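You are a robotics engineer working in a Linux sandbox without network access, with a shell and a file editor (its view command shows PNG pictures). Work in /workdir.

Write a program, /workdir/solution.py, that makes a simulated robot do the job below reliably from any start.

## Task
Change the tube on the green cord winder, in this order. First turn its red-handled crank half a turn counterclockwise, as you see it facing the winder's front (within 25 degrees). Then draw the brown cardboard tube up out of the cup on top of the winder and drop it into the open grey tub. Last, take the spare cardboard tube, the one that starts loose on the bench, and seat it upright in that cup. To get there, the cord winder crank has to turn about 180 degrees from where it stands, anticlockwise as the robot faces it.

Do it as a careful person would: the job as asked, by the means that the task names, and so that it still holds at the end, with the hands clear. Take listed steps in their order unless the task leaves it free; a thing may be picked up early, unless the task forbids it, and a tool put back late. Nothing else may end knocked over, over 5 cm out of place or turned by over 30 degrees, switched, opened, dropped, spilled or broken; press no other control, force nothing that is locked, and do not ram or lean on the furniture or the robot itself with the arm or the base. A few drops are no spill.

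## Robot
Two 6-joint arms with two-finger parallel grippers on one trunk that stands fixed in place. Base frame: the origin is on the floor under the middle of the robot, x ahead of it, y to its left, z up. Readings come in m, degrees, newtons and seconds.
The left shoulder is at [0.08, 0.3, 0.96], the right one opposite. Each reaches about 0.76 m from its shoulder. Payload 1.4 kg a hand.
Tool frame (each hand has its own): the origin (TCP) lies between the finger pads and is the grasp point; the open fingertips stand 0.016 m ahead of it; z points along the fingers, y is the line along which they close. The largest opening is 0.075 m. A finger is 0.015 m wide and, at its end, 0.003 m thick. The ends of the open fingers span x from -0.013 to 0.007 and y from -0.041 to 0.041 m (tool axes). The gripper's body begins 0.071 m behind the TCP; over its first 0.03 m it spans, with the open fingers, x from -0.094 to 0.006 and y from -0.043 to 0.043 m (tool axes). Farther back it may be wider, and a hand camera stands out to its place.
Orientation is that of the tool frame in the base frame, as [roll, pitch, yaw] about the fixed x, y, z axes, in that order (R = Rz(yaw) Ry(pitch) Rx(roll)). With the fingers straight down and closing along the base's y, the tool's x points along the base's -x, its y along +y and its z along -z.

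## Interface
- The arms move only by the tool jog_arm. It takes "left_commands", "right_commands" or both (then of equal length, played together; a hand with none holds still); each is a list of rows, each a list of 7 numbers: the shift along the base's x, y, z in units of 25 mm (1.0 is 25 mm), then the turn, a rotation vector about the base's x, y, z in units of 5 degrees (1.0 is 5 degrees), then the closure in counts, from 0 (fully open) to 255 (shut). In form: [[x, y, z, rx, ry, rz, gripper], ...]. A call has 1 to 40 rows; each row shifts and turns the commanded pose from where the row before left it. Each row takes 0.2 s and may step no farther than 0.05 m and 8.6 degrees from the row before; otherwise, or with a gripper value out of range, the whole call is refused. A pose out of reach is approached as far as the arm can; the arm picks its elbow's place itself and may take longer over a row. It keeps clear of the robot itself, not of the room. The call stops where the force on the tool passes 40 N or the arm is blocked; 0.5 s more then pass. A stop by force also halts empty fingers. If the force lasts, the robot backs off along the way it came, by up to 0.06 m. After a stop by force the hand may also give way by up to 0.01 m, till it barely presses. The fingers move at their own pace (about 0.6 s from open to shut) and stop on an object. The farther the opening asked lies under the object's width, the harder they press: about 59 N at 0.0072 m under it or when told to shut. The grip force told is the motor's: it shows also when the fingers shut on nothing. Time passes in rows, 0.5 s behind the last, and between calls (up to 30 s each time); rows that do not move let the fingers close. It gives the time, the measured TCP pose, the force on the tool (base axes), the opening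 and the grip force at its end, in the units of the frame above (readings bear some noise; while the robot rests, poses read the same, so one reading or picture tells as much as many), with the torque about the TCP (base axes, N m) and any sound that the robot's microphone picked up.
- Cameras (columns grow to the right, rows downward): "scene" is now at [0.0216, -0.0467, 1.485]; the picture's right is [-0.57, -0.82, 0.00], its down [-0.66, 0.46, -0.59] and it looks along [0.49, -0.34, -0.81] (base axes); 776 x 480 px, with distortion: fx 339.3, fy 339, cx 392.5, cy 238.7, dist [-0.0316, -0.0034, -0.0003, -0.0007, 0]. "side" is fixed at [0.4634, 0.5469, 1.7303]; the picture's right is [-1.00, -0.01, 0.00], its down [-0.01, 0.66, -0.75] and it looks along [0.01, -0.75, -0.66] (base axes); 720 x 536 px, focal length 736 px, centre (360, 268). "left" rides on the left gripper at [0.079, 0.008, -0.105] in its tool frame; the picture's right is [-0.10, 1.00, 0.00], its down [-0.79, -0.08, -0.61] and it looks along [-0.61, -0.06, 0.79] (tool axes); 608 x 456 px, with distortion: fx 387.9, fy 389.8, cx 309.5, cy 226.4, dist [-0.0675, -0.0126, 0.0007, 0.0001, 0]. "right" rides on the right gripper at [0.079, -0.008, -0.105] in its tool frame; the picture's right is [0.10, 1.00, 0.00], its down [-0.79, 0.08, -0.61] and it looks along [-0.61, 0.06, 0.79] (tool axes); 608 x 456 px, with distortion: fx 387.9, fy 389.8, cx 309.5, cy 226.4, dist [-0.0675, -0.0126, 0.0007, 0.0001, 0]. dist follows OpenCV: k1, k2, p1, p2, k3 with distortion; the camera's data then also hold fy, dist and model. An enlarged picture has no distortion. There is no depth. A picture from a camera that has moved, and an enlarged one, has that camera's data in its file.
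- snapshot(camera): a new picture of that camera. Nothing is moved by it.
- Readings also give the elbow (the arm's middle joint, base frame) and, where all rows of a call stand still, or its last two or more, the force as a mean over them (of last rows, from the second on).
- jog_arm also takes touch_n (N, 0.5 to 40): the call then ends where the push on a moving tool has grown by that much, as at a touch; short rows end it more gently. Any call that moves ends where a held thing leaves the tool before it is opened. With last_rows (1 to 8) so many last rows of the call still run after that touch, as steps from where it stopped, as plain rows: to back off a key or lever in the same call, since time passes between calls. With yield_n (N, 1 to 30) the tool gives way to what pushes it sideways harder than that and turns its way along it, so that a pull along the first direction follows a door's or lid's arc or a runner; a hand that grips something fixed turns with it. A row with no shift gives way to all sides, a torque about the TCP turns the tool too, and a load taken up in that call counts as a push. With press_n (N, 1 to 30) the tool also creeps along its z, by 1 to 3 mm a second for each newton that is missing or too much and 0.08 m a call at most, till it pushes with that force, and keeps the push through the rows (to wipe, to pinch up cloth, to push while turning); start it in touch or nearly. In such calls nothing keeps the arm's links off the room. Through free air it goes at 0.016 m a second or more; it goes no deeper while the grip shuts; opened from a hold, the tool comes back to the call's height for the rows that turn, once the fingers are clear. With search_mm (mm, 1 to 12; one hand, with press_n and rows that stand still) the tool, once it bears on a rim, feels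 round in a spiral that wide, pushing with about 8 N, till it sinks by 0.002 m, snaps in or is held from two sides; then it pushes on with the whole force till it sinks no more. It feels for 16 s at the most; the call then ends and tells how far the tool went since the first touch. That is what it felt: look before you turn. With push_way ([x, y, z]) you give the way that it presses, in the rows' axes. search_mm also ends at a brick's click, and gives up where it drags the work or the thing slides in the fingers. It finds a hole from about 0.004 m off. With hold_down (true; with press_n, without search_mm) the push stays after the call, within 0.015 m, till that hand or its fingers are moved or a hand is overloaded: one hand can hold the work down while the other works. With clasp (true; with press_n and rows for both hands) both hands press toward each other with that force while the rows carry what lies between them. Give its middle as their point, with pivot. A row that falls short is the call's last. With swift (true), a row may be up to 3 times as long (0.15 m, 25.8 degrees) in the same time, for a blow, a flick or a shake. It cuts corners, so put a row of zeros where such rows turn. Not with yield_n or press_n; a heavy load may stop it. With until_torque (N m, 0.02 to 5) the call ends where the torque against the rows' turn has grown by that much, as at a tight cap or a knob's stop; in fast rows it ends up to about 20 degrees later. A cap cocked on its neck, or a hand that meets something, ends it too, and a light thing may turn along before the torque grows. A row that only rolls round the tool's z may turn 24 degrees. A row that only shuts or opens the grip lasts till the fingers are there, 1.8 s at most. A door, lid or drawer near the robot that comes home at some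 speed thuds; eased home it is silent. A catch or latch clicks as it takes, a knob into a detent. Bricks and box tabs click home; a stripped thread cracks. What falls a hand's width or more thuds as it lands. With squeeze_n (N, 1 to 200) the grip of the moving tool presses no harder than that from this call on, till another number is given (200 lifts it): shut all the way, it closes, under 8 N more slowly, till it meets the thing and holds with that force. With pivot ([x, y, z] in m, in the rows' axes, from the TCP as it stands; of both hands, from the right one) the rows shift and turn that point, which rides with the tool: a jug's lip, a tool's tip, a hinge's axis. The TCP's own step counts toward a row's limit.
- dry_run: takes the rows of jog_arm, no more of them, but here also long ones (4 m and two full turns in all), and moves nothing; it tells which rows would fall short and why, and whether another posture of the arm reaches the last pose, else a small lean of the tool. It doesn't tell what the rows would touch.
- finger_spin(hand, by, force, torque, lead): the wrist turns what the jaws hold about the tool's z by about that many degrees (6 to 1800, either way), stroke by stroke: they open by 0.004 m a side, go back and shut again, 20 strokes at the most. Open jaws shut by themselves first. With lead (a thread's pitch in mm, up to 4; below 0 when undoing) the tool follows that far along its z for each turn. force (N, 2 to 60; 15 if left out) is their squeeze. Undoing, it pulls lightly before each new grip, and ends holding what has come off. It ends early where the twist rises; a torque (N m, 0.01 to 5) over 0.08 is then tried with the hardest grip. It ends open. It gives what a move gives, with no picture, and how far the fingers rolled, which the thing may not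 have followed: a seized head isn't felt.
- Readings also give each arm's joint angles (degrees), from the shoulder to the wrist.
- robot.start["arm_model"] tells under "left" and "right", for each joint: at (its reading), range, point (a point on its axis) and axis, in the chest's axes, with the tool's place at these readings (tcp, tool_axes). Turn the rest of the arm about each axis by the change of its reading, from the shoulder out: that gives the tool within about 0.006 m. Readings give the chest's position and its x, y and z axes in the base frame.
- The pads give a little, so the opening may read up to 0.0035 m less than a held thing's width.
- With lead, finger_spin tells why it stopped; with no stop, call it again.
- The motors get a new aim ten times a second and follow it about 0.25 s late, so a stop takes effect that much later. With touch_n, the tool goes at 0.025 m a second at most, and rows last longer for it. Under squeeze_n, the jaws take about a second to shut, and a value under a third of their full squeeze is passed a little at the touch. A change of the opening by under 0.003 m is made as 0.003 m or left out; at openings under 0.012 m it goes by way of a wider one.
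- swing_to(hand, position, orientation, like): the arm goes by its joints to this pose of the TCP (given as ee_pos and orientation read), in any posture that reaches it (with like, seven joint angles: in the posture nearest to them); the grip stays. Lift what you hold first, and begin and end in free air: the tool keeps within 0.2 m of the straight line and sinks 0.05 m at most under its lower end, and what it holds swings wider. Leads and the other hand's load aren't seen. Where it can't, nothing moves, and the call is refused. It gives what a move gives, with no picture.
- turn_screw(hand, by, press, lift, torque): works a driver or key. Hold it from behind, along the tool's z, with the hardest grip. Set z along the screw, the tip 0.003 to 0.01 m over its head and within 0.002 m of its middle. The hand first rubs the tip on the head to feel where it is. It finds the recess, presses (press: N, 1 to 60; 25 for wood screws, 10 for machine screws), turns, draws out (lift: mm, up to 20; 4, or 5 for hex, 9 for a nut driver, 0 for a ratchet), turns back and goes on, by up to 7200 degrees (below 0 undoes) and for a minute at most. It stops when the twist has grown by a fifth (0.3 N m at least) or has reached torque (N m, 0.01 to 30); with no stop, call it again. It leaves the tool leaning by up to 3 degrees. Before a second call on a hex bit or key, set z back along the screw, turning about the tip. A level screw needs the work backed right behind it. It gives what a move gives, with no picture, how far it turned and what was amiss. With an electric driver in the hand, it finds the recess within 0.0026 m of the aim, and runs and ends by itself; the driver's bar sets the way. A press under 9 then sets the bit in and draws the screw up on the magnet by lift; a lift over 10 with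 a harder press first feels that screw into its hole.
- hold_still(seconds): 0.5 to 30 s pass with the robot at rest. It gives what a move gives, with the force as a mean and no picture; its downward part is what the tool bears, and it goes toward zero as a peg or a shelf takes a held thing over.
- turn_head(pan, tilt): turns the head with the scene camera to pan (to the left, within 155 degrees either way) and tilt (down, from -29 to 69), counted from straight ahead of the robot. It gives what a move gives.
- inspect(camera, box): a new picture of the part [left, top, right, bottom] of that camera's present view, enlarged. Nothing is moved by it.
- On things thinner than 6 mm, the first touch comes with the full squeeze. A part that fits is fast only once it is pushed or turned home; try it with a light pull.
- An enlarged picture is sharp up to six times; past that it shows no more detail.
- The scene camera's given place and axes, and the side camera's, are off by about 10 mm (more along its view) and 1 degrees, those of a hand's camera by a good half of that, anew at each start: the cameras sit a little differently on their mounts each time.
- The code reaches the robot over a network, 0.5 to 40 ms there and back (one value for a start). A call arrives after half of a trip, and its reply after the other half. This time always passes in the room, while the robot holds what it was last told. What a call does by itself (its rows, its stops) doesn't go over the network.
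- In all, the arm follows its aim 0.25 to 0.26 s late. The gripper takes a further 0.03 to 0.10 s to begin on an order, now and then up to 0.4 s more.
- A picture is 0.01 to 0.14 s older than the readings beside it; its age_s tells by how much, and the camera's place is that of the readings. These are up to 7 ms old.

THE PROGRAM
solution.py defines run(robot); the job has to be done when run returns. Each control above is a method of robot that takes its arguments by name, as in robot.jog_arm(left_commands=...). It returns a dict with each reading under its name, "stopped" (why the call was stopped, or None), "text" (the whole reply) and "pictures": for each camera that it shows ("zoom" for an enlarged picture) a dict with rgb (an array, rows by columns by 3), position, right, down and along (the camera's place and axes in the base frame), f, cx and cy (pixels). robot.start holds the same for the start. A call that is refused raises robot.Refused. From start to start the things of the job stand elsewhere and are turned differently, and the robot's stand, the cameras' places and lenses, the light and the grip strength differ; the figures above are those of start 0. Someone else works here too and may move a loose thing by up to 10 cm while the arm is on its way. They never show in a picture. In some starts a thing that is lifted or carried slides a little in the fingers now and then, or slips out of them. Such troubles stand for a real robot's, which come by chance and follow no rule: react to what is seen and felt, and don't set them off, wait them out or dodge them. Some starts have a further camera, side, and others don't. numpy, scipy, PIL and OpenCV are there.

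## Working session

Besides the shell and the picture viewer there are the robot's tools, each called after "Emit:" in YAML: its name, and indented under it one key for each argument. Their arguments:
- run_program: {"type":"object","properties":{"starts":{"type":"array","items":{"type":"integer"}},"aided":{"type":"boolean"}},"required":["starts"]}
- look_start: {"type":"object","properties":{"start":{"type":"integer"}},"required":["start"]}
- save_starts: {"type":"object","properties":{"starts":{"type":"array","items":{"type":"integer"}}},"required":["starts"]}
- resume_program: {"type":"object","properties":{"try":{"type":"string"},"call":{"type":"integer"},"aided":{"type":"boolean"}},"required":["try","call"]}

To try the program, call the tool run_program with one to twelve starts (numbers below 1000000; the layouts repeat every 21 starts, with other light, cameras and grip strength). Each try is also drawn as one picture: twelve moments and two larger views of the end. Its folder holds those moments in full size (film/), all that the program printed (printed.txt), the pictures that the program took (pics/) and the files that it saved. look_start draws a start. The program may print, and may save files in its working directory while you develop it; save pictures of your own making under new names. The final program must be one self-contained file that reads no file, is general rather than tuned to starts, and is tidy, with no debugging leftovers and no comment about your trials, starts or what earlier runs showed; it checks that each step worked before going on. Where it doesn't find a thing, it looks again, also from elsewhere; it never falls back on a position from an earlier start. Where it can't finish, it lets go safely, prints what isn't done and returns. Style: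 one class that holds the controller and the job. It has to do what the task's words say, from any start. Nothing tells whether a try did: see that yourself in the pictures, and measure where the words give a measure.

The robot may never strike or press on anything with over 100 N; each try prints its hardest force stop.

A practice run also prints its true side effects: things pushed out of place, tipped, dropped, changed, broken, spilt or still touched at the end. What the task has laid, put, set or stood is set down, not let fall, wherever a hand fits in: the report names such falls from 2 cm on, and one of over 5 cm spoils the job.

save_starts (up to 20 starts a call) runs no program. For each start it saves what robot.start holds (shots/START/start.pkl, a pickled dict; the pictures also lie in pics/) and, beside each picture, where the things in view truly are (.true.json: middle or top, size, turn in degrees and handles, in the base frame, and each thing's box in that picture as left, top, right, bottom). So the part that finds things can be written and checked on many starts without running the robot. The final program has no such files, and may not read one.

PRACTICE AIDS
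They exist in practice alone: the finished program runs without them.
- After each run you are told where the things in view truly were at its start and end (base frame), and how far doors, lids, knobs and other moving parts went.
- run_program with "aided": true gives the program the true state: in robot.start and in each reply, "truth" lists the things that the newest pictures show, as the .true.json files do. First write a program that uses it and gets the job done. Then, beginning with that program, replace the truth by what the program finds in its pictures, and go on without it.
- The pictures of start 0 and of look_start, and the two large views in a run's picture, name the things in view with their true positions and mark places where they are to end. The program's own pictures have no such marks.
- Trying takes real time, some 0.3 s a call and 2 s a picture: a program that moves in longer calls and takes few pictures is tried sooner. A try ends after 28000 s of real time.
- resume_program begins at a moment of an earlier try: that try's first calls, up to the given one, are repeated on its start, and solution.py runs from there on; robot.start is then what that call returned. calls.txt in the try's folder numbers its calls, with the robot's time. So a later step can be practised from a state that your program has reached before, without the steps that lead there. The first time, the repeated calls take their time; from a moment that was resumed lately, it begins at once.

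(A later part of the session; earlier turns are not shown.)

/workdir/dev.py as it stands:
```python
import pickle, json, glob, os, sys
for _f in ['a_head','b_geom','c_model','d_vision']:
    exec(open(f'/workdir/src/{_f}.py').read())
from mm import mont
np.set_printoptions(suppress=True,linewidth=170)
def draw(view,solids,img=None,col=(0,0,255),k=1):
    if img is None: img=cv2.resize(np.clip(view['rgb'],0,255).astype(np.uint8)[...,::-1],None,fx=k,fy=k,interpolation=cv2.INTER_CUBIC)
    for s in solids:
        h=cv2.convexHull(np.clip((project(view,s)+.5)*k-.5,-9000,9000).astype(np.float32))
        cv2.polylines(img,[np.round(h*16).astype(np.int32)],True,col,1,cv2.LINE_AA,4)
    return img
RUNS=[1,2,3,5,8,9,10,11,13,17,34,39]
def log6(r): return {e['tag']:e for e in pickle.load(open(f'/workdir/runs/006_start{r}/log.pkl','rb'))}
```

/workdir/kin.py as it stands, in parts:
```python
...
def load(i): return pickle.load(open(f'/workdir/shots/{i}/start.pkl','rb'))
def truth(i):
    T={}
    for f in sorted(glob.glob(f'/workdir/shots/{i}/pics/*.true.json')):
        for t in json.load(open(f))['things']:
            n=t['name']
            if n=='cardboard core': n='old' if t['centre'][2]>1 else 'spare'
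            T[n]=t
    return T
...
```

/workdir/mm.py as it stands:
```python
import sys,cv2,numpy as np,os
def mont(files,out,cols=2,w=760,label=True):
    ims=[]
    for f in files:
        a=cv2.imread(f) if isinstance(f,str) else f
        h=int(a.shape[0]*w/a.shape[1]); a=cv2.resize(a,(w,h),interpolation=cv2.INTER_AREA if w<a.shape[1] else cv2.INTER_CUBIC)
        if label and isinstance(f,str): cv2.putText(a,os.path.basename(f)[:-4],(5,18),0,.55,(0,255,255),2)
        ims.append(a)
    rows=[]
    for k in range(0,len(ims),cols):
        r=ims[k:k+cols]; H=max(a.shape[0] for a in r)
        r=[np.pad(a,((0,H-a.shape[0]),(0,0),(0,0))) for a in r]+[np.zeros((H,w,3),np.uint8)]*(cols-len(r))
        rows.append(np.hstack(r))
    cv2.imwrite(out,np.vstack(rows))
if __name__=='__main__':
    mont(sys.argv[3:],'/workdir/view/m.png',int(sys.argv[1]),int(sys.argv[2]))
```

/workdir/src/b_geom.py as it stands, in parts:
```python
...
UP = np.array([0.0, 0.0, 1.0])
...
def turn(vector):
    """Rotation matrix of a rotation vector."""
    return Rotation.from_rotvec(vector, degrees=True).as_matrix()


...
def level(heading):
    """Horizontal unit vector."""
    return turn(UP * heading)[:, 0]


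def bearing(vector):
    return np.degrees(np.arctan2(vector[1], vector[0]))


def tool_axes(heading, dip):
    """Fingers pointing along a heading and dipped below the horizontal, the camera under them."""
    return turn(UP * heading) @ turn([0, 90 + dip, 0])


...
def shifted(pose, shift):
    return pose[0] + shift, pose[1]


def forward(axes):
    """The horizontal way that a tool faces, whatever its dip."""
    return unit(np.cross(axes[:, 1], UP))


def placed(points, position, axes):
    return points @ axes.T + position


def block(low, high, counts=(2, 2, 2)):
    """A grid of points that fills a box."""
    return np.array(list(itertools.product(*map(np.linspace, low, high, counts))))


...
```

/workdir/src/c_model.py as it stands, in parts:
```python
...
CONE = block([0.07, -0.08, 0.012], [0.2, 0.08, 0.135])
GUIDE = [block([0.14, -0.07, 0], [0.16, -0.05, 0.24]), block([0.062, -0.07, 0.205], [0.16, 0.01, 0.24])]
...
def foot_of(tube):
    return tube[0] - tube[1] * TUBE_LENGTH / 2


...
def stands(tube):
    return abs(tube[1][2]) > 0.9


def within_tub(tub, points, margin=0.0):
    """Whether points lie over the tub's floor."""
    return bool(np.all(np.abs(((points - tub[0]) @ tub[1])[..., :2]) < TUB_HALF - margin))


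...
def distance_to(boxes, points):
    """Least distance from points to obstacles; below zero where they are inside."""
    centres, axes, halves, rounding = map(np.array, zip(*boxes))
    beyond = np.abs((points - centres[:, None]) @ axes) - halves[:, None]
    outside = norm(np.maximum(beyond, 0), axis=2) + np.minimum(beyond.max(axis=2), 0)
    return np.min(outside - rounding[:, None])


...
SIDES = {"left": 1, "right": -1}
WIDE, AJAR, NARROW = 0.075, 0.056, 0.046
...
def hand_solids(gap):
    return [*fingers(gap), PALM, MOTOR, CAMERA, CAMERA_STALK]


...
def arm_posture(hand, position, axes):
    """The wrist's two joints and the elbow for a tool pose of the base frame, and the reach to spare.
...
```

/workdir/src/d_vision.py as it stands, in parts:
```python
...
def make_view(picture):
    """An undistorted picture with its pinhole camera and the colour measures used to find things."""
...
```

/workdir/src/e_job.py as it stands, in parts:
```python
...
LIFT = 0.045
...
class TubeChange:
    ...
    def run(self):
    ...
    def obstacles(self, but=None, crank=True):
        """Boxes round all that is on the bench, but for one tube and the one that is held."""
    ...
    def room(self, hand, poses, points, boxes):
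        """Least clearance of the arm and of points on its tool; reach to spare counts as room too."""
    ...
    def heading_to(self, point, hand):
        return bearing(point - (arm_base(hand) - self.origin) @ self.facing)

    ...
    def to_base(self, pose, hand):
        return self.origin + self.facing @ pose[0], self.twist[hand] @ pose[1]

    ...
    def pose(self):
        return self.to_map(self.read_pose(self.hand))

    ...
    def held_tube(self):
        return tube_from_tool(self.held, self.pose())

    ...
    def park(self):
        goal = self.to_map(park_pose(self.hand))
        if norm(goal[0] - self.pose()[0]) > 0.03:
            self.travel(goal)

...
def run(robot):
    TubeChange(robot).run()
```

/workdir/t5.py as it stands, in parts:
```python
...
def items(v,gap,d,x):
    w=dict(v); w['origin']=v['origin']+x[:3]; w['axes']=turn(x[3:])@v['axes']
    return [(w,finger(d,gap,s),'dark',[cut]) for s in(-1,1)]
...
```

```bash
        if abs(self.gap() - width) > 0.006:
            raise RuntimeError(f"the fingers did not close on {what}")

    def release(self, opening):
        self.forget_held()
        self.opening[self.hand] = opening
        self.jog([self.command[self.hand]] * 2)

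    def forget_held(self):
        if self.held is not None:
            self.tubes[self.held_name] = self.held_tube()
            self.held_name = self.held = None

    def jog(self, steps, **options):
        """Send one call of rows through poses of the base frame, and see how it went."""
        closure = round(255 * (1 - self.opening[self.hand] / WIDE))
        rows = [[*((after[0] - before[0]) / 0.025).tolist(), *(turn_between(before[1], after[1]) / 5).tolist(), closure]
                for before, after in zip([self.command[self.hand], *steps], steps)]
        self.reading = self.robot.jog_arm(**{self.hand + "_commands": rows}, **options)
        stopped, short = self.reading["stopped"], "out of reach" in self.reading["text"]
        self.command[self.hand] = self.read_pose(self.hand) if stopped or short else steps[-1]
        if self.held is not None and (stopped or self.gap() < 0.024):
            self.reading = self.robot.hold_still(seconds=1.5)
            if self.gap() < 0.02:
                self.forget_held()
                raise RuntimeError("the tube slipped out of the fingers")
        if stopped or norm(self.command[self.hand][0] - steps[-1][0]) > 0.012:
            raise RuntimeError(stopped or "the arm fell short")


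def run(robot):
    TubeChange(robot).run()
E
python3 - <<'E'
s=open('/workdir/src/d_vision.py').read()
s=s.replace('''def silhouette(view''','''def pixels_per_metre(view, point):
    return view["lens"][0, 0] / max((point - view["origin"]) @ view["axes"][:, 2], 0.2)


def silhouette(view''')
a=s.index('def corrected('); b=s.index('def guess_winder')
s=s[:a]+s[b:]
s=s.replace('''def find_crank(view):''','''def register(view):
    """Move a view's camera to where the winder's outline says it is; False if that doesn't fit."""
    pivot = np.array([0, 0, 0.08])
    for spread, reaches in (([0.03, 0.03, 0.03, 3, 3, 8], (25, 18, 12, 8, 5)), ([0.02] * 3 + [3] * 3, (8, 5, 3, 3))):
        crank = find_crank(view) if reaches[0] < 10 else None
        parts = winder_parts(0)[1:] if crank is None else winder_parts(crank)
        shift, spin, quality = fit_pose(view, parts, pivot, spread, reaches=reaches)
        view["origin"] = pivot + (view["origin"] - pivot - shift) @ turn(spin)
        view["axes"] = turn(spin).T @ view["axes"]
    return quality > 0.6


def find_crank(view):''')
open('/workdir/src/d_vision.py','w').write(s)
E
cat > src/z_dev.py <<'E'


# ===== development logging (not in the final program)
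import pickle as _pk, sys as _sys, time as _time
np.set_printoptions(suppress=True, linewidth=200)
_LOG = []; _OUT = open('dev.txt', 'w'); _N = [0]; _J = [None]
def _p(*a): print('%5.1f' % _J[0].reading['time'], *a, file=_OUT, flush=True)
_print = print
_fit = fit_pose
def fit_pose(view, parts, pivot, spread, *a, **k):
    sh, sp, q = _fit(view, parts, pivot, spread, *a, **k)
    f = _sys._getframe(1); who = f.f_code.co_name + '<' + f.f_back.f_code.co_name
    view.setdefault('fits', []).append((who, q, [project(view, placed(s - pivot, pivot + sh, turn(sp))) for s, _, _ in parts]))
    if not who.startswith(('find_crank', 'find_on', 'find_tube_in')) or q < 0.6:
        _p('  fit', view.get('n'), who, 'q%.2f' % q, (sh * 1e3).round(1), sp.round(1))
    return sh, sp, q
_VIEWS = []
_mv = make_view
def make_view(picture):
    _flush(); v = _mv(picture); _N[0] += 1; v['n'] = _N[0]; _VIEWS.append((v, picture)); return v
def _flush():
    while _VIEWS:
        v, pic = _VIEWS.pop()
        im = np.clip(v['rgb'], 0, 255).astype(np.uint8)[..., ::-1].copy()
        cs, _ = cv2.findContours(v['hidden'], cv2.RETR_LIST, cv2.CHAIN_APPROX_SIMPLE); cv2.drawContours(im, cs, -1, (255, 128, 0), 1)
        for who, q, outs in v.get('fits', []):
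            for o in outs:
                cv2.polylines(im, [np.round(cv2.convexHull(np.clip(o, -3000, 3000).astype(np.float32)) * 16).astype(np.int32)], True, (0, 255, 0) if q > .6 else (0, 0, 255), 1, cv2.LINE_AA, 4)
        if im.shape[1] == 608: im = im[::-1, ::-1].copy()
        cv2.putText(im, '%d %s' % (v['n'], v['fits'][-1][0] if 'fits' in v else ''), (5, 22), 0, .7, (0, 255, 255), 2)
        cv2.imwrite('v%03d.jpg' % v['n'], im, [cv2.IMWRITE_JPEG_QUALITY, 88])
        _LOG.append(dict(n=v['n'], origin=v['origin'], axes=v['axes'], lens=v['lens']))
def _ps(pose):
    z = pose[1][:, 2]
    return '%s h%.0f d%.0f r%.0f' % ((pose[0] * 1e3).round().astype(int), bearing(forward(pose[1])), -np.degrees(np.arcsin(np.clip(z[2], -1, 1))), np.degrees(np.arcsin(pose[1][2, 1])))
def _ts(t): return None if t is None else '%s%s' % ((t[0] * 1e3).round(1), t[1].round(2))
def _wrap(name, after):
    old = getattr(TubeChange, name)
    def new(self, *a, **k):
        _J[0] = self; t0 = _time.process_time()
        try: r = old(self, *a, **k)
        except Exception as e:
            if not hasattr(e, 'told'): e.told = 1; _p('RAISE in', name, repr(e), self.reading['stopped'], self.reading['text'].split('\n')[-2:])
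            raise
        msg = after(self, r, *a)
        if msg: _p(name, msg, 'cpu%.1f' % (_time.process_time() - t0) if _time.process_time() - t0 > 1.5 else '')
        return r
    setattr(TubeChange, name, new)
def _jog(s, r, steps):
    if _sys._getframe(3).f_code.co_name == 'creep' and not VERBOSE: return
    return 'n%d %s err %s F%s gap %.1f %s' % (len(steps), _ps(s.pose()), ((s.read_pose(s.hand)[0] - steps[-1][0]) * 1e3).round().astype(int), np.round(s.reading[s.hand + '_contact_force']).astype(int), s.gap() * 1e3, [l for l in s.reading['text'].split('\n') if not l.startswith(('left_', 'right_', 'chest', 'head', 'time')) and 'allow a turn' not in l] or '')
VERBOSE = False
_wrap('jog', _jog)
_wrap('creep', lambda s, r, goal, *a: '%s off %s cmd %s' % (_ps(s.pose()), ((s.pose()[0] - goal) * 1e3).round(1), ((s.command[s.hand][0] - s.read_pose(s.hand)[0]) * 1e3).round().astype(int)))
_wrap('survey', lambda s, r: 'crank %.1f tub %s %.0f' % (s.crank, (s.tub[0][:2] * 1e3).round(), bearing(s.tub[1][:, 0])) + ' ' + ' '.join('%s %s' % (k, _ts(t)) for k, t in s.tubes.items()))
_wrap('check_held', lambda s, r: '%s slide %.1f foot %s' % (_ts(s.held), r * 1e3, (foot_of(s.held_tube()) * 1e3).round(1)))
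_wrap('sight_held', lambda s, r, v: 'foot %s' % (foot_of(s.held_tube()) * 1e3).round(1))
_wrap('calibrate_hand', lambda s, r: str((s.mount[s.hand] * 1e3).round(1)))
_wrap('find_winder', lambda s, r: str((s.origin * 1e3).round(1)) + ' %.1f' % bearing(s.facing[:, 0]))
_wrap('plan_route', lambda s, r, *a: 'NONE' if r is None else ' > '.join(str((p[0] * 1e3).round().astype(int)) for p in r))
_wrap('plan_spot', lambda s, r, *a: str(r))
for _n in ('pick', 'stroke', 'drop_into_tub', 'seat', 'set_down'): _wrap(_n, lambda s, r, *a: '== done %s %s' % (s.hand, r))
for _n in ('align', 'aim_head', 'stow_arms'): _wrap(_n, lambda s, r, *a: None)
def run(robot):
    job = TubeChange(robot); _J[0] = job
    try: job.run()
    finally: _flush(); _pk.dump(_LOG, open('views.pkl', 'wb'))
E
cat > build.sh <<'E'
#!/bin/bash
cd /workdir
if [ "$1" = final ]; then cat src/[a-e]_*.py > solution.py; else cat src/[a-e]_*.py src/z_dev.py > solution.py; fi
python3 -m py_compile solution.py && wc -l solution.py
E
chmod +x build.sh; ./build.sh; python3 -m pyflakes solution.py 2>&1 | head
```

```text
1317 solution.py
python3.13: No module named pyflakes
```

```bash
cd /workdir; cat > mock.py <<'E'
import sys,time,glob,pickle
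exec(''.join(open(f).read() for f in sorted(glob.glob('/workdir/src/[a-e]_*.py'))))
import kin
np.set_printoptions(suppress=True,linewidth=200)
class Mock:
    class Refused(Exception): pass
    def __init__(s,i):
        s.start={k:v for k,v in kin.load(0).items() if k!='pictures'}; s.r=dict(s.start); s.t=0; s.n=0
    def jog_arm(s,squeeze_n=None,**k):
        (h,rows),=k.items(); h=h.split('_')[0]; assert 1<=len(rows)<=40
        p=np.array(s.r[h+'_ee_pos']); R=Rotation.from_euler('xyz',s.r[h+'_orientation'],degrees=True).as_matrix(); s.r=dict(s.r); s.r['text']=''
        for r in rows:
            assert norm(r[:3])<=2 and norm(r[3:6])*5<=8.6
            q=p+np.array(r[:3])*.025; Q=turn(np.array(r[3:6])*5)@R
            if arm_posture(h,q,Q) is None and s.n>3: s.r['text']='out of reach'; print('   OUT OF REACH',q); break
            p,R=q,Q
        s.r[h+'_ee_pos']=p; s.r[h+'_orientation']=Rotation.from_matrix(R).as_euler('xyz',degrees=True)
        s.r[h+'_finger_gap']=max(.075*(1-r[6]/255),0) or (s.r[h+'_finger_gap'] if squeeze_n is None else .022 if squeeze_n>20 else .029)
        s.t+=.5+.2*len(rows); s.n+=1; s.r['stopped']=None; return s.r
def ps(pose): return 'h%.0f d%.0f'%(bearing(forward(pose[1])),-np.degrees(np.arcsin(pose[1][2,2])))
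class J(TubeChange):
    def setup(s,i,spare=None,tub=None):
        T=kin.truth(i); s.O=np.array(T['cord winder cup seat']['top'])*[1,1,0]+[0,0,.86]; s.log=[]
        s.tubes['spare']=spare or (np.array(T['spare']['centre'])-s.O,UP)
        t=T['tag tub']; s.T=((np.array(t['centre'])-s.O)*[1,1,0]+(0 if tub is None else tub),turn(UP*t.get('yaw',t.get('turn'))))
    def find_winder(s): s.origin=s.O; s.tub=s.T; s.crank=0; s.bench_front=-.143
    def survey(s):
        if s.held is None: s.park()
        if 'old' in s.tubes and s.held_name!='old' and within_tub(s.tub,s.tubes['old'][0]): del s.tubes['old']
    def align(s,*a): pass
    def check_held(s): return 0
    def sight_held(s,v): pass
    def head_view(s,*a): globals()['find_tub']=lambda *a:s.tub
    def calibrate_hand(s): s.mount[s.hand]=0
    def stroke(s,poses):
        super().stroke(poses); s.crank+=90; m=poses[len(poses)//2][1]; s.log.append('stroke r%.0f d%.0f'%(np.degrees(np.arctan2(-m[2,1],m[1,1])),np.degrees(np.arccos(m[0,2]))))
    def grip(s,q,w,what):
        super().grip(q,w,what)
        if w>.025: s.log.append('%s:%s %s'%(s.hand[0],what.split()[1],ps(s.pose())))
    def release(s,o):
        if s.held is not None: t=s.held_tube(); s.log.append('->%s%s %s'%((foot_of(t)*1e3).round().astype(int),'' if stands(t) else 'L',ps(s.pose())))
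        super().release(o)
is_bare=lambda *a:True
def go(i,**k):
    import io,contextlib
    m=Mock(i); j=J(m); j.setup(i,**k); t0=time.time(); out=io.StringIO()
    with contextlib.redirect_stdout(out): j.run()
    bad=[l for l in out.getvalue().split('\n') if l and not l.startswith('Done')]
    print(i,' | '.join(j.log),'t%.0f cpu%.0f'%(m.t,time.time()-t0),sorted(set(bad)) or '',flush=True)
if __name__=='__main__':
    for i in (map(int,sys.argv[1:]) if sys.argv[1:] else range(21)): go(i)
E
export OMP_NUM_THREADS=1 OPENBLAS_NUM_THREADS=1; (python3 mock.py 0 1 2 3 4 5 6 7 8 9 10 > m1.txt 2>&1 & python3 mock.py 11 12 13 14 15 16 17 18 19 20 > m2.txt 2>&1; wait); cat m1.txt m2.txt
```

```text
0 stroke r-8 d25 | stroke r-23 d25 | r:old h5 d30 | ->[ 65 178  16] h33 d30 | r:spare h24 d30 | ->[  0   0 157] h5 d30 t85 cpu1 
1 stroke r-53 d25 | stroke r-38 d25 | r:old h5 d30 | ->[ 82 287  34] h29 d20 | r:spare h21 d30 | ->[  0   0 157] h5 d30 t87 cpu2 
2 r:spare h-11 d20 | ->[-63 150  -2] h20 d20 | stroke r-8 d25 | stroke r-23 d25 | r:old h18 d15 | ->[-83 277  33] h41 d10 | r:spare h20 d20 | ->[  0   0 157] h18 d16 t122 cpu3 
3 stroke r-8 d25 | stroke r-23 d25 | r:old h5 d30 | ->[ 70 321  53] h30 d10 | r:spare h-8 d30 | ->[  0   0 157] h5 d30 t89 cpu2 
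<string>:1214: UserWarning: Gimbal lock detected. Setting third angle to zero since it is not possible to uniquely determine all angles.
<string>:1225: UserWarning: Gimbal lock detected. Setting third angle to zero since it is not possible to uniquely determine all angles.
4 stroke r-8 d25 | stroke r-23 d25 | r:old h15 d20 | ->[ 55 277  69] h34 d-0 | r:spare h29 d30 | ->[  0   0 157] h15 d30 t94 cpu5 
5 stroke r-8 d25 | stroke r-23 d25 | r:old h11 d30 | ->[ 69 283  34] h33 d20 | r:spare h14 d30 | ->[  0   0 157] h11 d30 t89 cpu2 
6 stroke r-8 d25 | stroke r-23 d25 | r:old h15 d25 | ->[-72 305  33] h42 d20 | r:spare h15 d30 | ->[  0   0 157] h15 d30 t95 cpu2 
7 stroke r-8 d25 | stroke r-23 d25 | r:old h11 d30 | ->[ 62 289  34] h33 d20 | r:spare h32 d30 | ->[  0   0 157] h11 d30 t89 cpu2 
8 stroke r-8 d25 | stroke r-23 d25 | r:old h15 d25 | ->[ 12 150  -1] h15 d29 | l:old h-39 d30 | ->[ 47 315  17] h-24 d30 | r:spare h34 d30 | ->[  0   0 157] h15 d30 t116 cpu3 
9 stroke r-8 d25 | stroke r-23 d25 | r:old h10 d30 | ->[ 12 150  -2] h23 d30 | l:old h-31 d30 | ->[ 90 291  34] h-17 d20 t90 cpu11 ['Looking again: no hand can get at the spare tube', 'Not done: seating the spare tube']
10 stroke r-53 d25 | stroke r-38 d25 | r:old h15 d25 | ->[ 53 247  51] h32 d10 | r:spare h27 d30 | ->[  0   0 157] h15 d30 t93 cpu3 
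11 r:spare h-31 d10 | ->[-63 150  -2] h11 d10 | stroke r-8 d25 | stroke r-23 d25 | r:old h5 d30 | ->[ 61 220  64] h13 d30 | r:spare h23 d30 | ->[  0   0 157] h5 d30 t105 cpu4 
12 r:spare h-10 d30 | ->[-63 150  -2] h45 d30 t31 cpu6 ['Looking again: there is no clear way for the hand', 'Not done: turning the crank; dropping the old tube into the tub; seating the spare tube', 'While letting go: there is no clear way for the hand']
13 r:spare h-16 d20 | ->[-63 150  -2] h18 d20 | stroke r-8 d25 | stroke r-23 d25 | r:old h15 d25 | ->[ 25 173  33] h28 d20 | r:spare h18 d30 | ->[  0   0 157] h15 d30 t115 cpu3 
14 stroke r-8 d25 | stroke r-23 d25 | r:old h16 d30 | ->[ 36 273  34] h37 d20 | r:spare h32 d30 | ->[  0   0 157] h16 d30 t91 cpu1 
15 stroke r-8 d25 | stroke r-23 d25 | r:old h15 d25 | ->[-52 314  33] h41 d20 | r:spare h-15 d30 | ->[  0   0 157] h15 d30 t95 cpu2 
16 stroke r-8 d25 | stroke r-23 d25 | r:old h10 d30 | ->[-74 268  16] h36 d30 t67 cpu8 ['Looking again: no hand can get at the spare tube', 'Not done: seating the spare tube']
17 stroke r-8 d25 | stroke r-23 d25 | r:old h10 d30 | ->[-41 347  34] h40 d20 t68 cpu7 ['Looking again: no hand can get at the spare tube', 'Not done: seating the spare tube']
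18 stroke r-8 d25 | stroke r-23 d25 | r:old h11 d30 | ->[-57 281  16] h39 d30 | r:spare h-0 d30 | ->[  0   0 157] h11 d30 t89 cpu1 
19 stroke r-8 d25 | stroke r-23 d25 | r:old h5 d30 | ->[ -4 258  16] h18 d30 | r:spare h25 d30 | ->[  0   0 157] h5 d30 t85 cpu1 
20 stroke r-8 d25 | stroke r-23 d25 | r:old h15 d25 | ->[-63 175  -2] h32 d25 | l:old h-28 d30 | ->[ 57 252  16] h-17 d30 | r:spare h32 d30 | ->[  0   0 157] h15 d30 t114 cpu6 
```

```bash
cd /workdir; cat > t11.py <<'E'
from mock import *
for i in (9,16,17):
    j=J(Mock(i)); j.setup(i); j.find_winder(); j.crank=180; tube=j.tubes['spare']; del j.tubes['old']
    print(i,tube[0].round(3),j.tub[0].round(3),j.O)
    boxes=j.obstacles(tube); names='bench plate body cup cone g1 g2 t1 t2 t3 t4 handle arm'.split()
    for hand in SIDES:
      for dip in (15,20,25,30,35,42):
        out=[]
        for off in (-25,-12,0,12,25):
            h=j.heading_to(tube[0],hand)+off; g=(tube[0]+UP*.015+.002*level(h),tool_axes(h,dip)); res=[]
            for pose in (g,shifted(g,UP*LIFT),shifted(g,.015*UP-.06*level(h))):
                po=arm_posture(hand,*j.to_base(pose,hand))
                if po is None: res.append((-99,'reach')); continue
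                res.append((po[1]*1e3,'reach'))
                for pn,so in zip('f f palm motor cam stalk'.split(),hand_solids(AJAR)):
                    res+=[(distance_to([b],placed(so,*pose))*1e3,pn+'-'+n) for b,n in zip(boxes,names)]
            out.append('%3.0f %-11s'%min(res))
        print('  ',hand,dip,*out)
E
python3 t11.py
```

```text
9 [0.067 0.149 0.035] [0.107 0.286 0.   ] [ 0.64 -0.2   0.86]
   left 15 -99 reach       -21 cam-bench   -21 cam-bench   -21 cam-bench   -99 reach      
   left 20 -99 reach       -99 reach       -99 reach       -99 reach       -99 reach      
   left 25 -99 reach       -99 reach       -99 reach       -99 reach       -99 reach      
   left 30 -99 reach       -99 reach       -99 reach       -99 reach       -99 reach      
   left 35 -99 reach       -99 reach       -99 reach       -99 reach       -99 reach      
   left 42 -99 reach       -99 reach       -99 reach       -99 reach       -99 reach      
   right 15 -21 cam-bench   -21 cam-bench   -21 cam-bench   -21 cam-bench   -37 palm-body  
   right 20  -8 cam-bench    -8 cam-bench    -8 cam-bench   -16 palm-body   -35 palm-body  
   right 25   3 reach         5 cam-bench    -3 cam-plate   -14 palm-body   -33 palm-body  
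   right 30 -99 reach       -99 reach         3 reach       -99 reach       -99 reach      
   right 35 -99 reach       -99 reach       -99 reach       -99 reach       -99 reach      
   right 42 -99 reach       -99 reach       -99 reach       -99 reach       -99 reach      
16 [0.064 0.205 0.035] [-0.074  0.268  0.   ] [ 0.64 -0.2   0.86]
   left 15 -21 cam-bench   -21 cam-bench   -21 cam-bench   -21 cam-bench   -21 cam-bench  
   left 20  -8 cam-bench    -8 cam-bench    -8 cam-bench    -8 cam-bench    -8 cam-bench  
   left 25 -99 reach        -1 cam-t1       -1 cam-t3       -1 cam-t3      -99 reach      
   left 30 -99 reach       -99 reach       -99 reach       -99 reach       -99 reach      
   left 35 -99 reach       -99 reach       -99 reach       -99 reach       -99 reach      
   left 42 -99 reach       -99 reach       -99 reach       -99 reach       -99 reach      
   right 15 -21 cam-bench   -21 cam-bench   -21 cam-bench   -21 cam-bench   -21 cam-bench  
   right 20 -99 reach        -8 cam-bench    -8 cam-bench    -8 cam-bench   -99 reach      
   right 25 -99 reach       -99 reach         1 f-t2        -99 reach       -99 reach      
   right 30 -99 reach       -99 reach       -99 reach       -99 reach       -99 reach      
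   right 35 -99 reach       -99 reach       -99 reach       -99 reach       -99 reach      
   right 42 -99 reach       -99 reach       -99 reach       -99 reach       -99 reach      
17 [0.081 0.119 0.035] [-0.046  0.343  0.   ] [ 0.64 -0.2   0.86]
   left 15 -99 reach       -99 reach       -99 reach       -99 reach       -99 reach      
   left 20 -99 reach       -99 reach       -99 reach       -99 reach       -99 reach      
   left 25 -99 reach       -99 reach       -99 reach       -99 reach       -99 reach      
   left 30 -99 reach       -99 reach       -99 reach       -99 reach       -99 reach      
   left 35 -99 reach       -99 reach       -99 reach       -99 reach       -99 reach      
   left 42 -99 reach       -99 reach       -99 reach       -99 reach       -99 reach      
   right 15 -21 cam-bench   -21 cam-bench   -21 cam-bench   -39 f-body      -44 palm-body  
   right 20  -8 cam-bench    -8 cam-bench   -20 f-body      -39 f-body      -41 palm-body  
   right 25  -3 f-cone       -8 f-cone      -20 f-body      -38 f-body      -43 palm-body  
   right 30 -99 reach       -99 reach       -99 reach       -99 reach       -99 reach      
   right 35 -99 reach       -99 reach       -99 reach       -99 reach       -99 reach      
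   right 42 -99 reach       -99 reach       -99 reach       -99 reach       -99 reach      
```

```bash
cd /workdir; python3 - <<'E'
import kin,numpy as np
for i in range(21):
    T={**kin.truth(i+21 if i+21<40 else i),**kin.truth(i)}; O=np.array(T['cord winder cup seat']['top'])*[1,1,0]+[0,0,.86]
    c=T.get('cone of draw cord')
    print(i,O[:2],'spare',(np.array(T['spare']['centre'])-O)[:2].round(3),'tub',(np.array(T['tag tub']['centre'])-O)[:2].round(3),c and ((np.array(c['centre'])-O).round(3),c.get('size')))
E
cat > t12.py <<'E'
from dev import *
REG=pickle.load(open('reg.pkl','rb')); ims=[]
for r in (1,5,17,34,39,13):
    w=make_view(log6(r)['winder_zoom']['pic']); w['origin'],w['axes']=REG[r]
    ims.append(draw(w,[CONE,*GUIDE])[:300,200:560])
mont(ims,'view/m.png',3,480)
E
python3 t12.py
```

```text
0 [ 0.59 -0.25] spare [-0.042  0.166] tub [0.065 0.178] (array([0.126, 0.   , 0.073]), [0.068, 0.065, 0.114])
1 [ 0.59 -0.25] spare [-0.119  0.104] tub [0.077 0.284] (array([0.18 , 0.   , 0.073]), [0.068, 0.065, 0.114])
2 [ 0.69 -0.1 ] spare [-0.122  0.077] tub [-0.058  0.299] None
3 [ 0.64 -0.25] spare [-0.009  0.129] tub [0.06  0.315] (array([ 0.15 , -0.024,  0.073]), [0.068, 0.065, 0.114])
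4 [ 0.64 -0.15] spare [-0.045  0.146] tub [0.055 0.277] (array([0.15 , 0.029, 0.073]), [0.068, 0.065, 0.114])
5 [ 0.59 -0.2 ] spare [-0.045  0.137] tub [0.074 0.286] (array([0.15 , 0.054, 0.072]), [0.068, 0.065, 0.114])
6 [ 0.64 -0.15] spare [0.02  0.159] tub [-0.074  0.303] (array([0.15 , 0.055, 0.072]), [0.068, 0.065, 0.114])
7 [ 0.59 -0.2 ] spare [-0.124  0.153] tub [0.067 0.292] (array([0.15 , 0.049, 0.073]), [0.068, 0.065, 0.114])
8 [ 0.64 -0.15] spare [-0.11   0.162] tub [0.049 0.316] (array([0.171, 0.   , 0.073]), [0.068, 0.065, 0.114])
9 [ 0.64 -0.2 ] spare [0.067 0.149] tub [0.107 0.286] (array([0.15 , 0.022, 0.073]), [0.068, 0.065, 0.114])
10 [ 0.64 -0.15] spare [-0.097  0.101] tub [0.076 0.261] (array([0.121, 0.   , 0.073]), [0.068, 0.065, 0.114])
11 [ 0.59 -0.25] spare [-0.097  0.02 ] tub [0.061 0.22 ] (array([0.123, 0.   , 0.073]), [0.068, 0.065, 0.114])
12 [ 0.59 -0.15] spare [-0.104  0.097] tub [-0.067  0.257] (array([0.182, 0.   , 0.073]), [0.068, 0.065, 0.114])
13 [ 0.64 -0.15] spare [-0.083  0.074] tub [0.054 0.189] (array([0.15 , 0.026, 0.073]), [0.068, 0.065, 0.114])
14 [ 0.59 -0.15] spare [-0.098  0.121] tub [0.031 0.269] (array([ 0.15 , -0.023,  0.073]), [0.068, 0.065, 0.114])
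15 [ 0.64 -0.15] spare [-0.03   0.109] tub [-0.036  0.328] None
16 [ 0.64 -0.2 ] spare [0.064 0.205] tub [-0.074  0.268] (array([0.15 , 0.024, 0.073]), [0.068, 0.065, 0.114])
17 [ 0.64 -0.2 ] spare [0.081 0.119] tub [-0.046  0.343] (array([0.15 , 0.028, 0.073]), [0.068, 0.065, 0.114])
18 [ 0.59 -0.2 ] spare [-0.029  0.129] tub [-0.057  0.281] (array([0.177, 0.   , 0.073]), [0.068, 0.065, 0.114])
19 [ 0.59 -0.25] spare [-0.117  0.142] tub [-0.004  0.258] (array([0.098, 0.   , 0.072]), [0.068, 0.065, 0.114])
20 [ 0.64 -0.15] spare [-0.069  0.167] tub [0.057 0.252] (array([0.15 , 0.028, 0.073]), [0.068, 0.065, 0.114])
```

View /workdir/view/m.png

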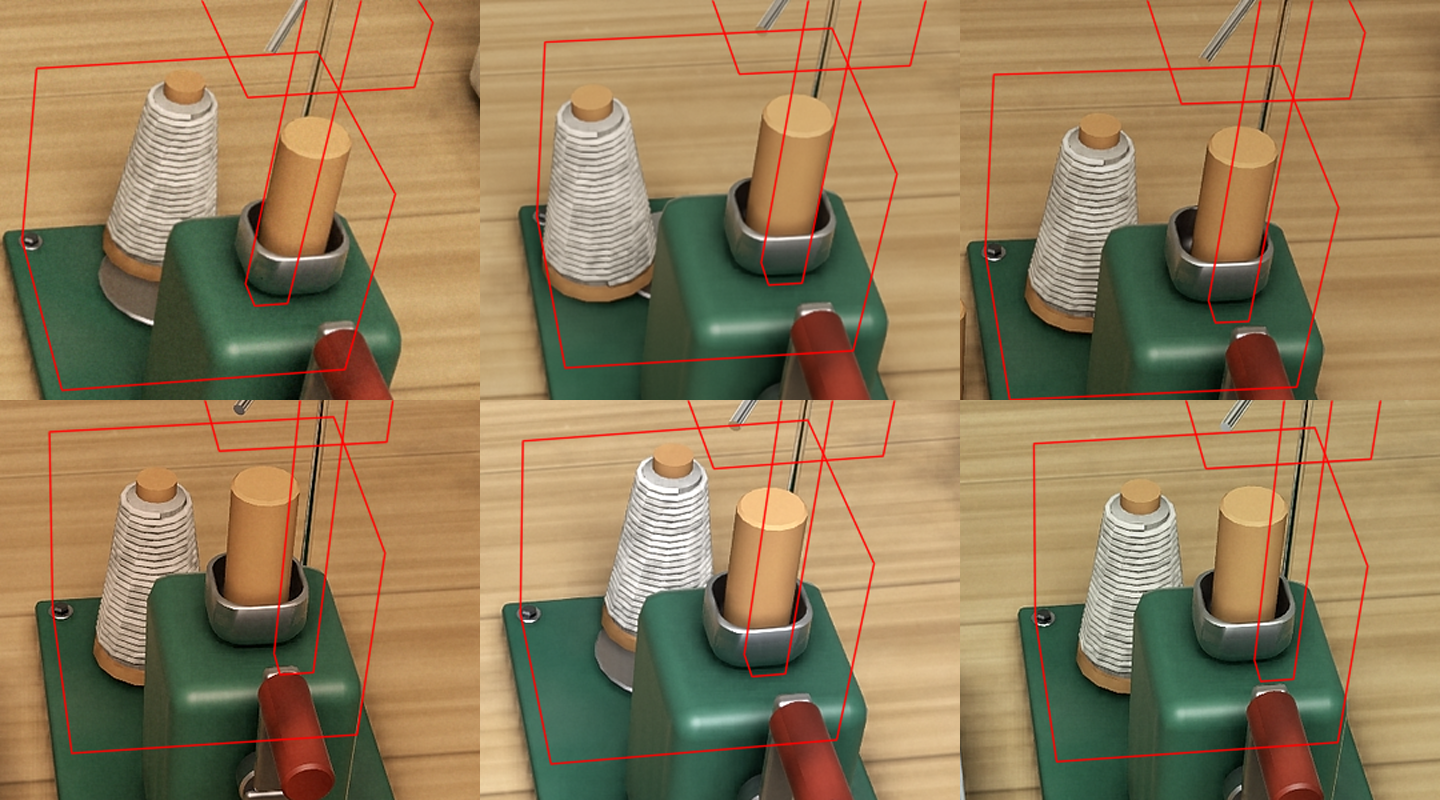

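```bash
cd /workdir; cat > t11.py <<'E'
from mock import *
for i in (9,16,17):
    j=J(Mock(i)); j.setup(i); j.find_winder(); j.crank=180; tube=j.tubes['spare']; del j.tubes['old']
    print(i,tube[0].round(3),j.tub[0].round(3),round(bearing(j.tub[1][:,0])),j.O)
    boxes=j.obstacles(tube); names='bench plate body cup cone g1 g2 t1 t2 t3 t4 handle arm'.split()
    boxes[4]=(np.array([.15,0,.055]),turn(UP*45),np.array([.039,.039,.045]),.034)
    for hand in SIDES:
      cam=placed(block([-0.0125]*3,[0.0125]*3,(3,3,3)),[0.088,0.008*SIDES[hand],-0.119],turn([0,-37.6,0]))
      for gh,depth,op in ((.05,.002,AJAR),(.056,-.002,NARROW),(.06,-.005,NARROW),(.063,-.005,.042)):
        best=[]
        sol=hand_solids(op); sol[4]=cam; allp=np.vstack(sol)
        for dip in range(14,40,2):
          for off in range(-40,41,4):
            h=j.heading_to(tube[0],hand)+off; g=(tube[0]+UP*(gh-.035)+depth*level(h),tool_axes(h,dip))
            best.append((j.room(hand,[g,shifted(g,UP*.015),shifted(g,.015*UP-.05*level(h))],allp,boxes),dip,off,h))
        r,dip,off,h=max(best); g=(tube[0]+UP*(gh-.035)+depth*level(h),tool_axes(h,dip)); res=[]
        po=arm_posture(hand,*j.to_base(g,hand))
        if po: res.append((round(po[1]*1e3),'reach'))
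        for pn,so in zip('f f palm motor cam stalk'.split(),sol):
            res+=[(round(distance_to([b],placed(so,*g))*1e3),pn+'-'+n) for b,n in zip(boxes,names)]
        print('  ',hand,gh,depth,'room %.1f dip %d off %d'%(r*1e3,dip,off),sorted(res)[:4])
E
python3 t11.py
```

```text
9 [0.067 0.149 0.035] [0.107 0.286 0.   ] 119 [ 0.64 -0.2   0.86]
   left 0.05 0.002 room -7.7 dip 20 off 8 [(-8, 'cam-bench'), (1, 'reach'), (18, 'f-t2'), (18, 'f-t3')]
   left 0.056 -0.002 room -1.7 dip 20 off 12 [(-2, 'cam-bench'), (2, 'reach'), (25, 'stalk-bench'), (26, 'f-t2')]
   left 0.06 -0.005 room 2.3 dip 20 off 8 [(2, 'cam-bench'), (6, 'reach'), (26, 'f-t2'), (26, 'f-t3')]
   left 0.063 -0.005 room 5.0 dip 20 off 0 [(5, 'cam-bench'), (8, 'reach'), (27, 'f-t2'), (27, 'f-t3')]
   right 0.05 0.002 room 13.8 dip 28 off -12 [(14, 'cam-bench'), (17, 'reach'), (19, 'cam-plate'), (20, 'f-t2')]
   right 0.056 -0.002 room 16.3 dip 28 off -12 [(20, 'cam-bench'), (20, 'reach'), (22, 'cam-plate'), (26, 'f-t2')]
   right 0.06 -0.005 room 18.3 dip 26 off -12 [(18, 'cam-bench'), (21, 'cam-plate'), (28, 'f-t2'), (28, 'f-t3')]
   right 0.063 -0.005 room 21.3 dip 26 off -12 [(21, 'cam-bench'), (23, 'cam-plate'), (28, 'reach'), (30, 'f-t2')]
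16 [0.064 0.205 0.035] [-0.074  0.268  0.   ] 102 [ 0.64 -0.2   0.86]
   left 0.05 0.002 room 5.5 dip 26 off -4 [(8, 'cam-bench'), (12, 'reach'), (14, 'f-t2'), (14, 'f-t4')]
   left 0.056 -0.002 room 4.0 dip 24 off -4 [(9, 'cam-bench'), (15, 'f-t2'), (15, 'f-t4'), (17, 'cam-t4')]
   left 0.06 -0.005 room 2.6 dip 22 off -4 [(8, 'cam-bench'), (16, 'f-t2'), (16, 'f-t4'), (18, 'cam-t4')]
   left 0.063 -0.005 room 3.4 dip 20 off -4 [(5, 'cam-bench'), (16, 'cam-t4'), (17, 'f-t2'), (17, 'f-t4')]
   right 0.05 0.002 room 5.2 dip 26 off -4 [(8, 'cam-bench'), (8, 'reach'), (11, 'f-t4'), (14, 'f-t2')]
   right 0.056 -0.002 room 8.9 dip 24 off 8 [(9, 'cam-bench'), (10, 'f-t4'), (11, 'f-t2'), (12, 'cam-plate')]
   right 0.06 -0.005 room 12.5 dip 24 off 4 [(13, 'cam-bench'), (13, 'f-t4'), (15, 'f-t2'), (19, 'reach')]
   right 0.063 -0.005 room 15.4 dip 24 off 4 [(16, 'cam-bench'), (16, 'f-t4'), (17, 'f-t2'), (19, 'reach')]
17 [0.081 0.119 0.035] [-0.046  0.343  0.   ] 6 [ 0.64 -0.2   0.86]
   left 0.05 0.002 room -1000.0 dip 38 off 40 [(7, 'f-body'), (15, 'palm-body'), (18, 'f-cone'), (23, 'f-plate')]
   left 0.056 -0.002 room -1000.0 dip 38 off 40 [(11, 'f-body'), (15, 'palm-body'), (25, 'f-cone'), (29, 'f-plate')]
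   left 0.06 -0.005 room -1000.0 dip 38 off 40 [(11, 'f-body'), (14, 'palm-body'), (27, 'f-cone'), (33, 'f-plate')]
   left 0.063 -0.005 room -1000.0 dip 38 off 40 [(13, 'f-body'), (14, 'palm-body'), (29, 'f-cone'), (35, 'motor-body')]
   right 0.05 0.002 room 8.3 dip 26 off -20 [(8, 'cam-bench'), (12, 'cam-plate'), (14, 'reach'), (17, 'f-body')]
   right 0.056 -0.002 room 12.7 dip 26 off -20 [(14, 'cam-bench'), (14, 'cam-plate'), (16, 'reach'), (22, 'f-body')]
   right 0.06 -0.005 room 14.3 dip 26 off -20 [(17, 'cam-plate'), (18, 'cam-bench'), (18, 'reach'), (22, 'f-body')]
   right 0.063 -0.005 room 15.9 dip 24 off -20 [(16, 'cam-bench'), (16, 'cam-plate'), (23, 'reach'), (24, 'f-body')]
```

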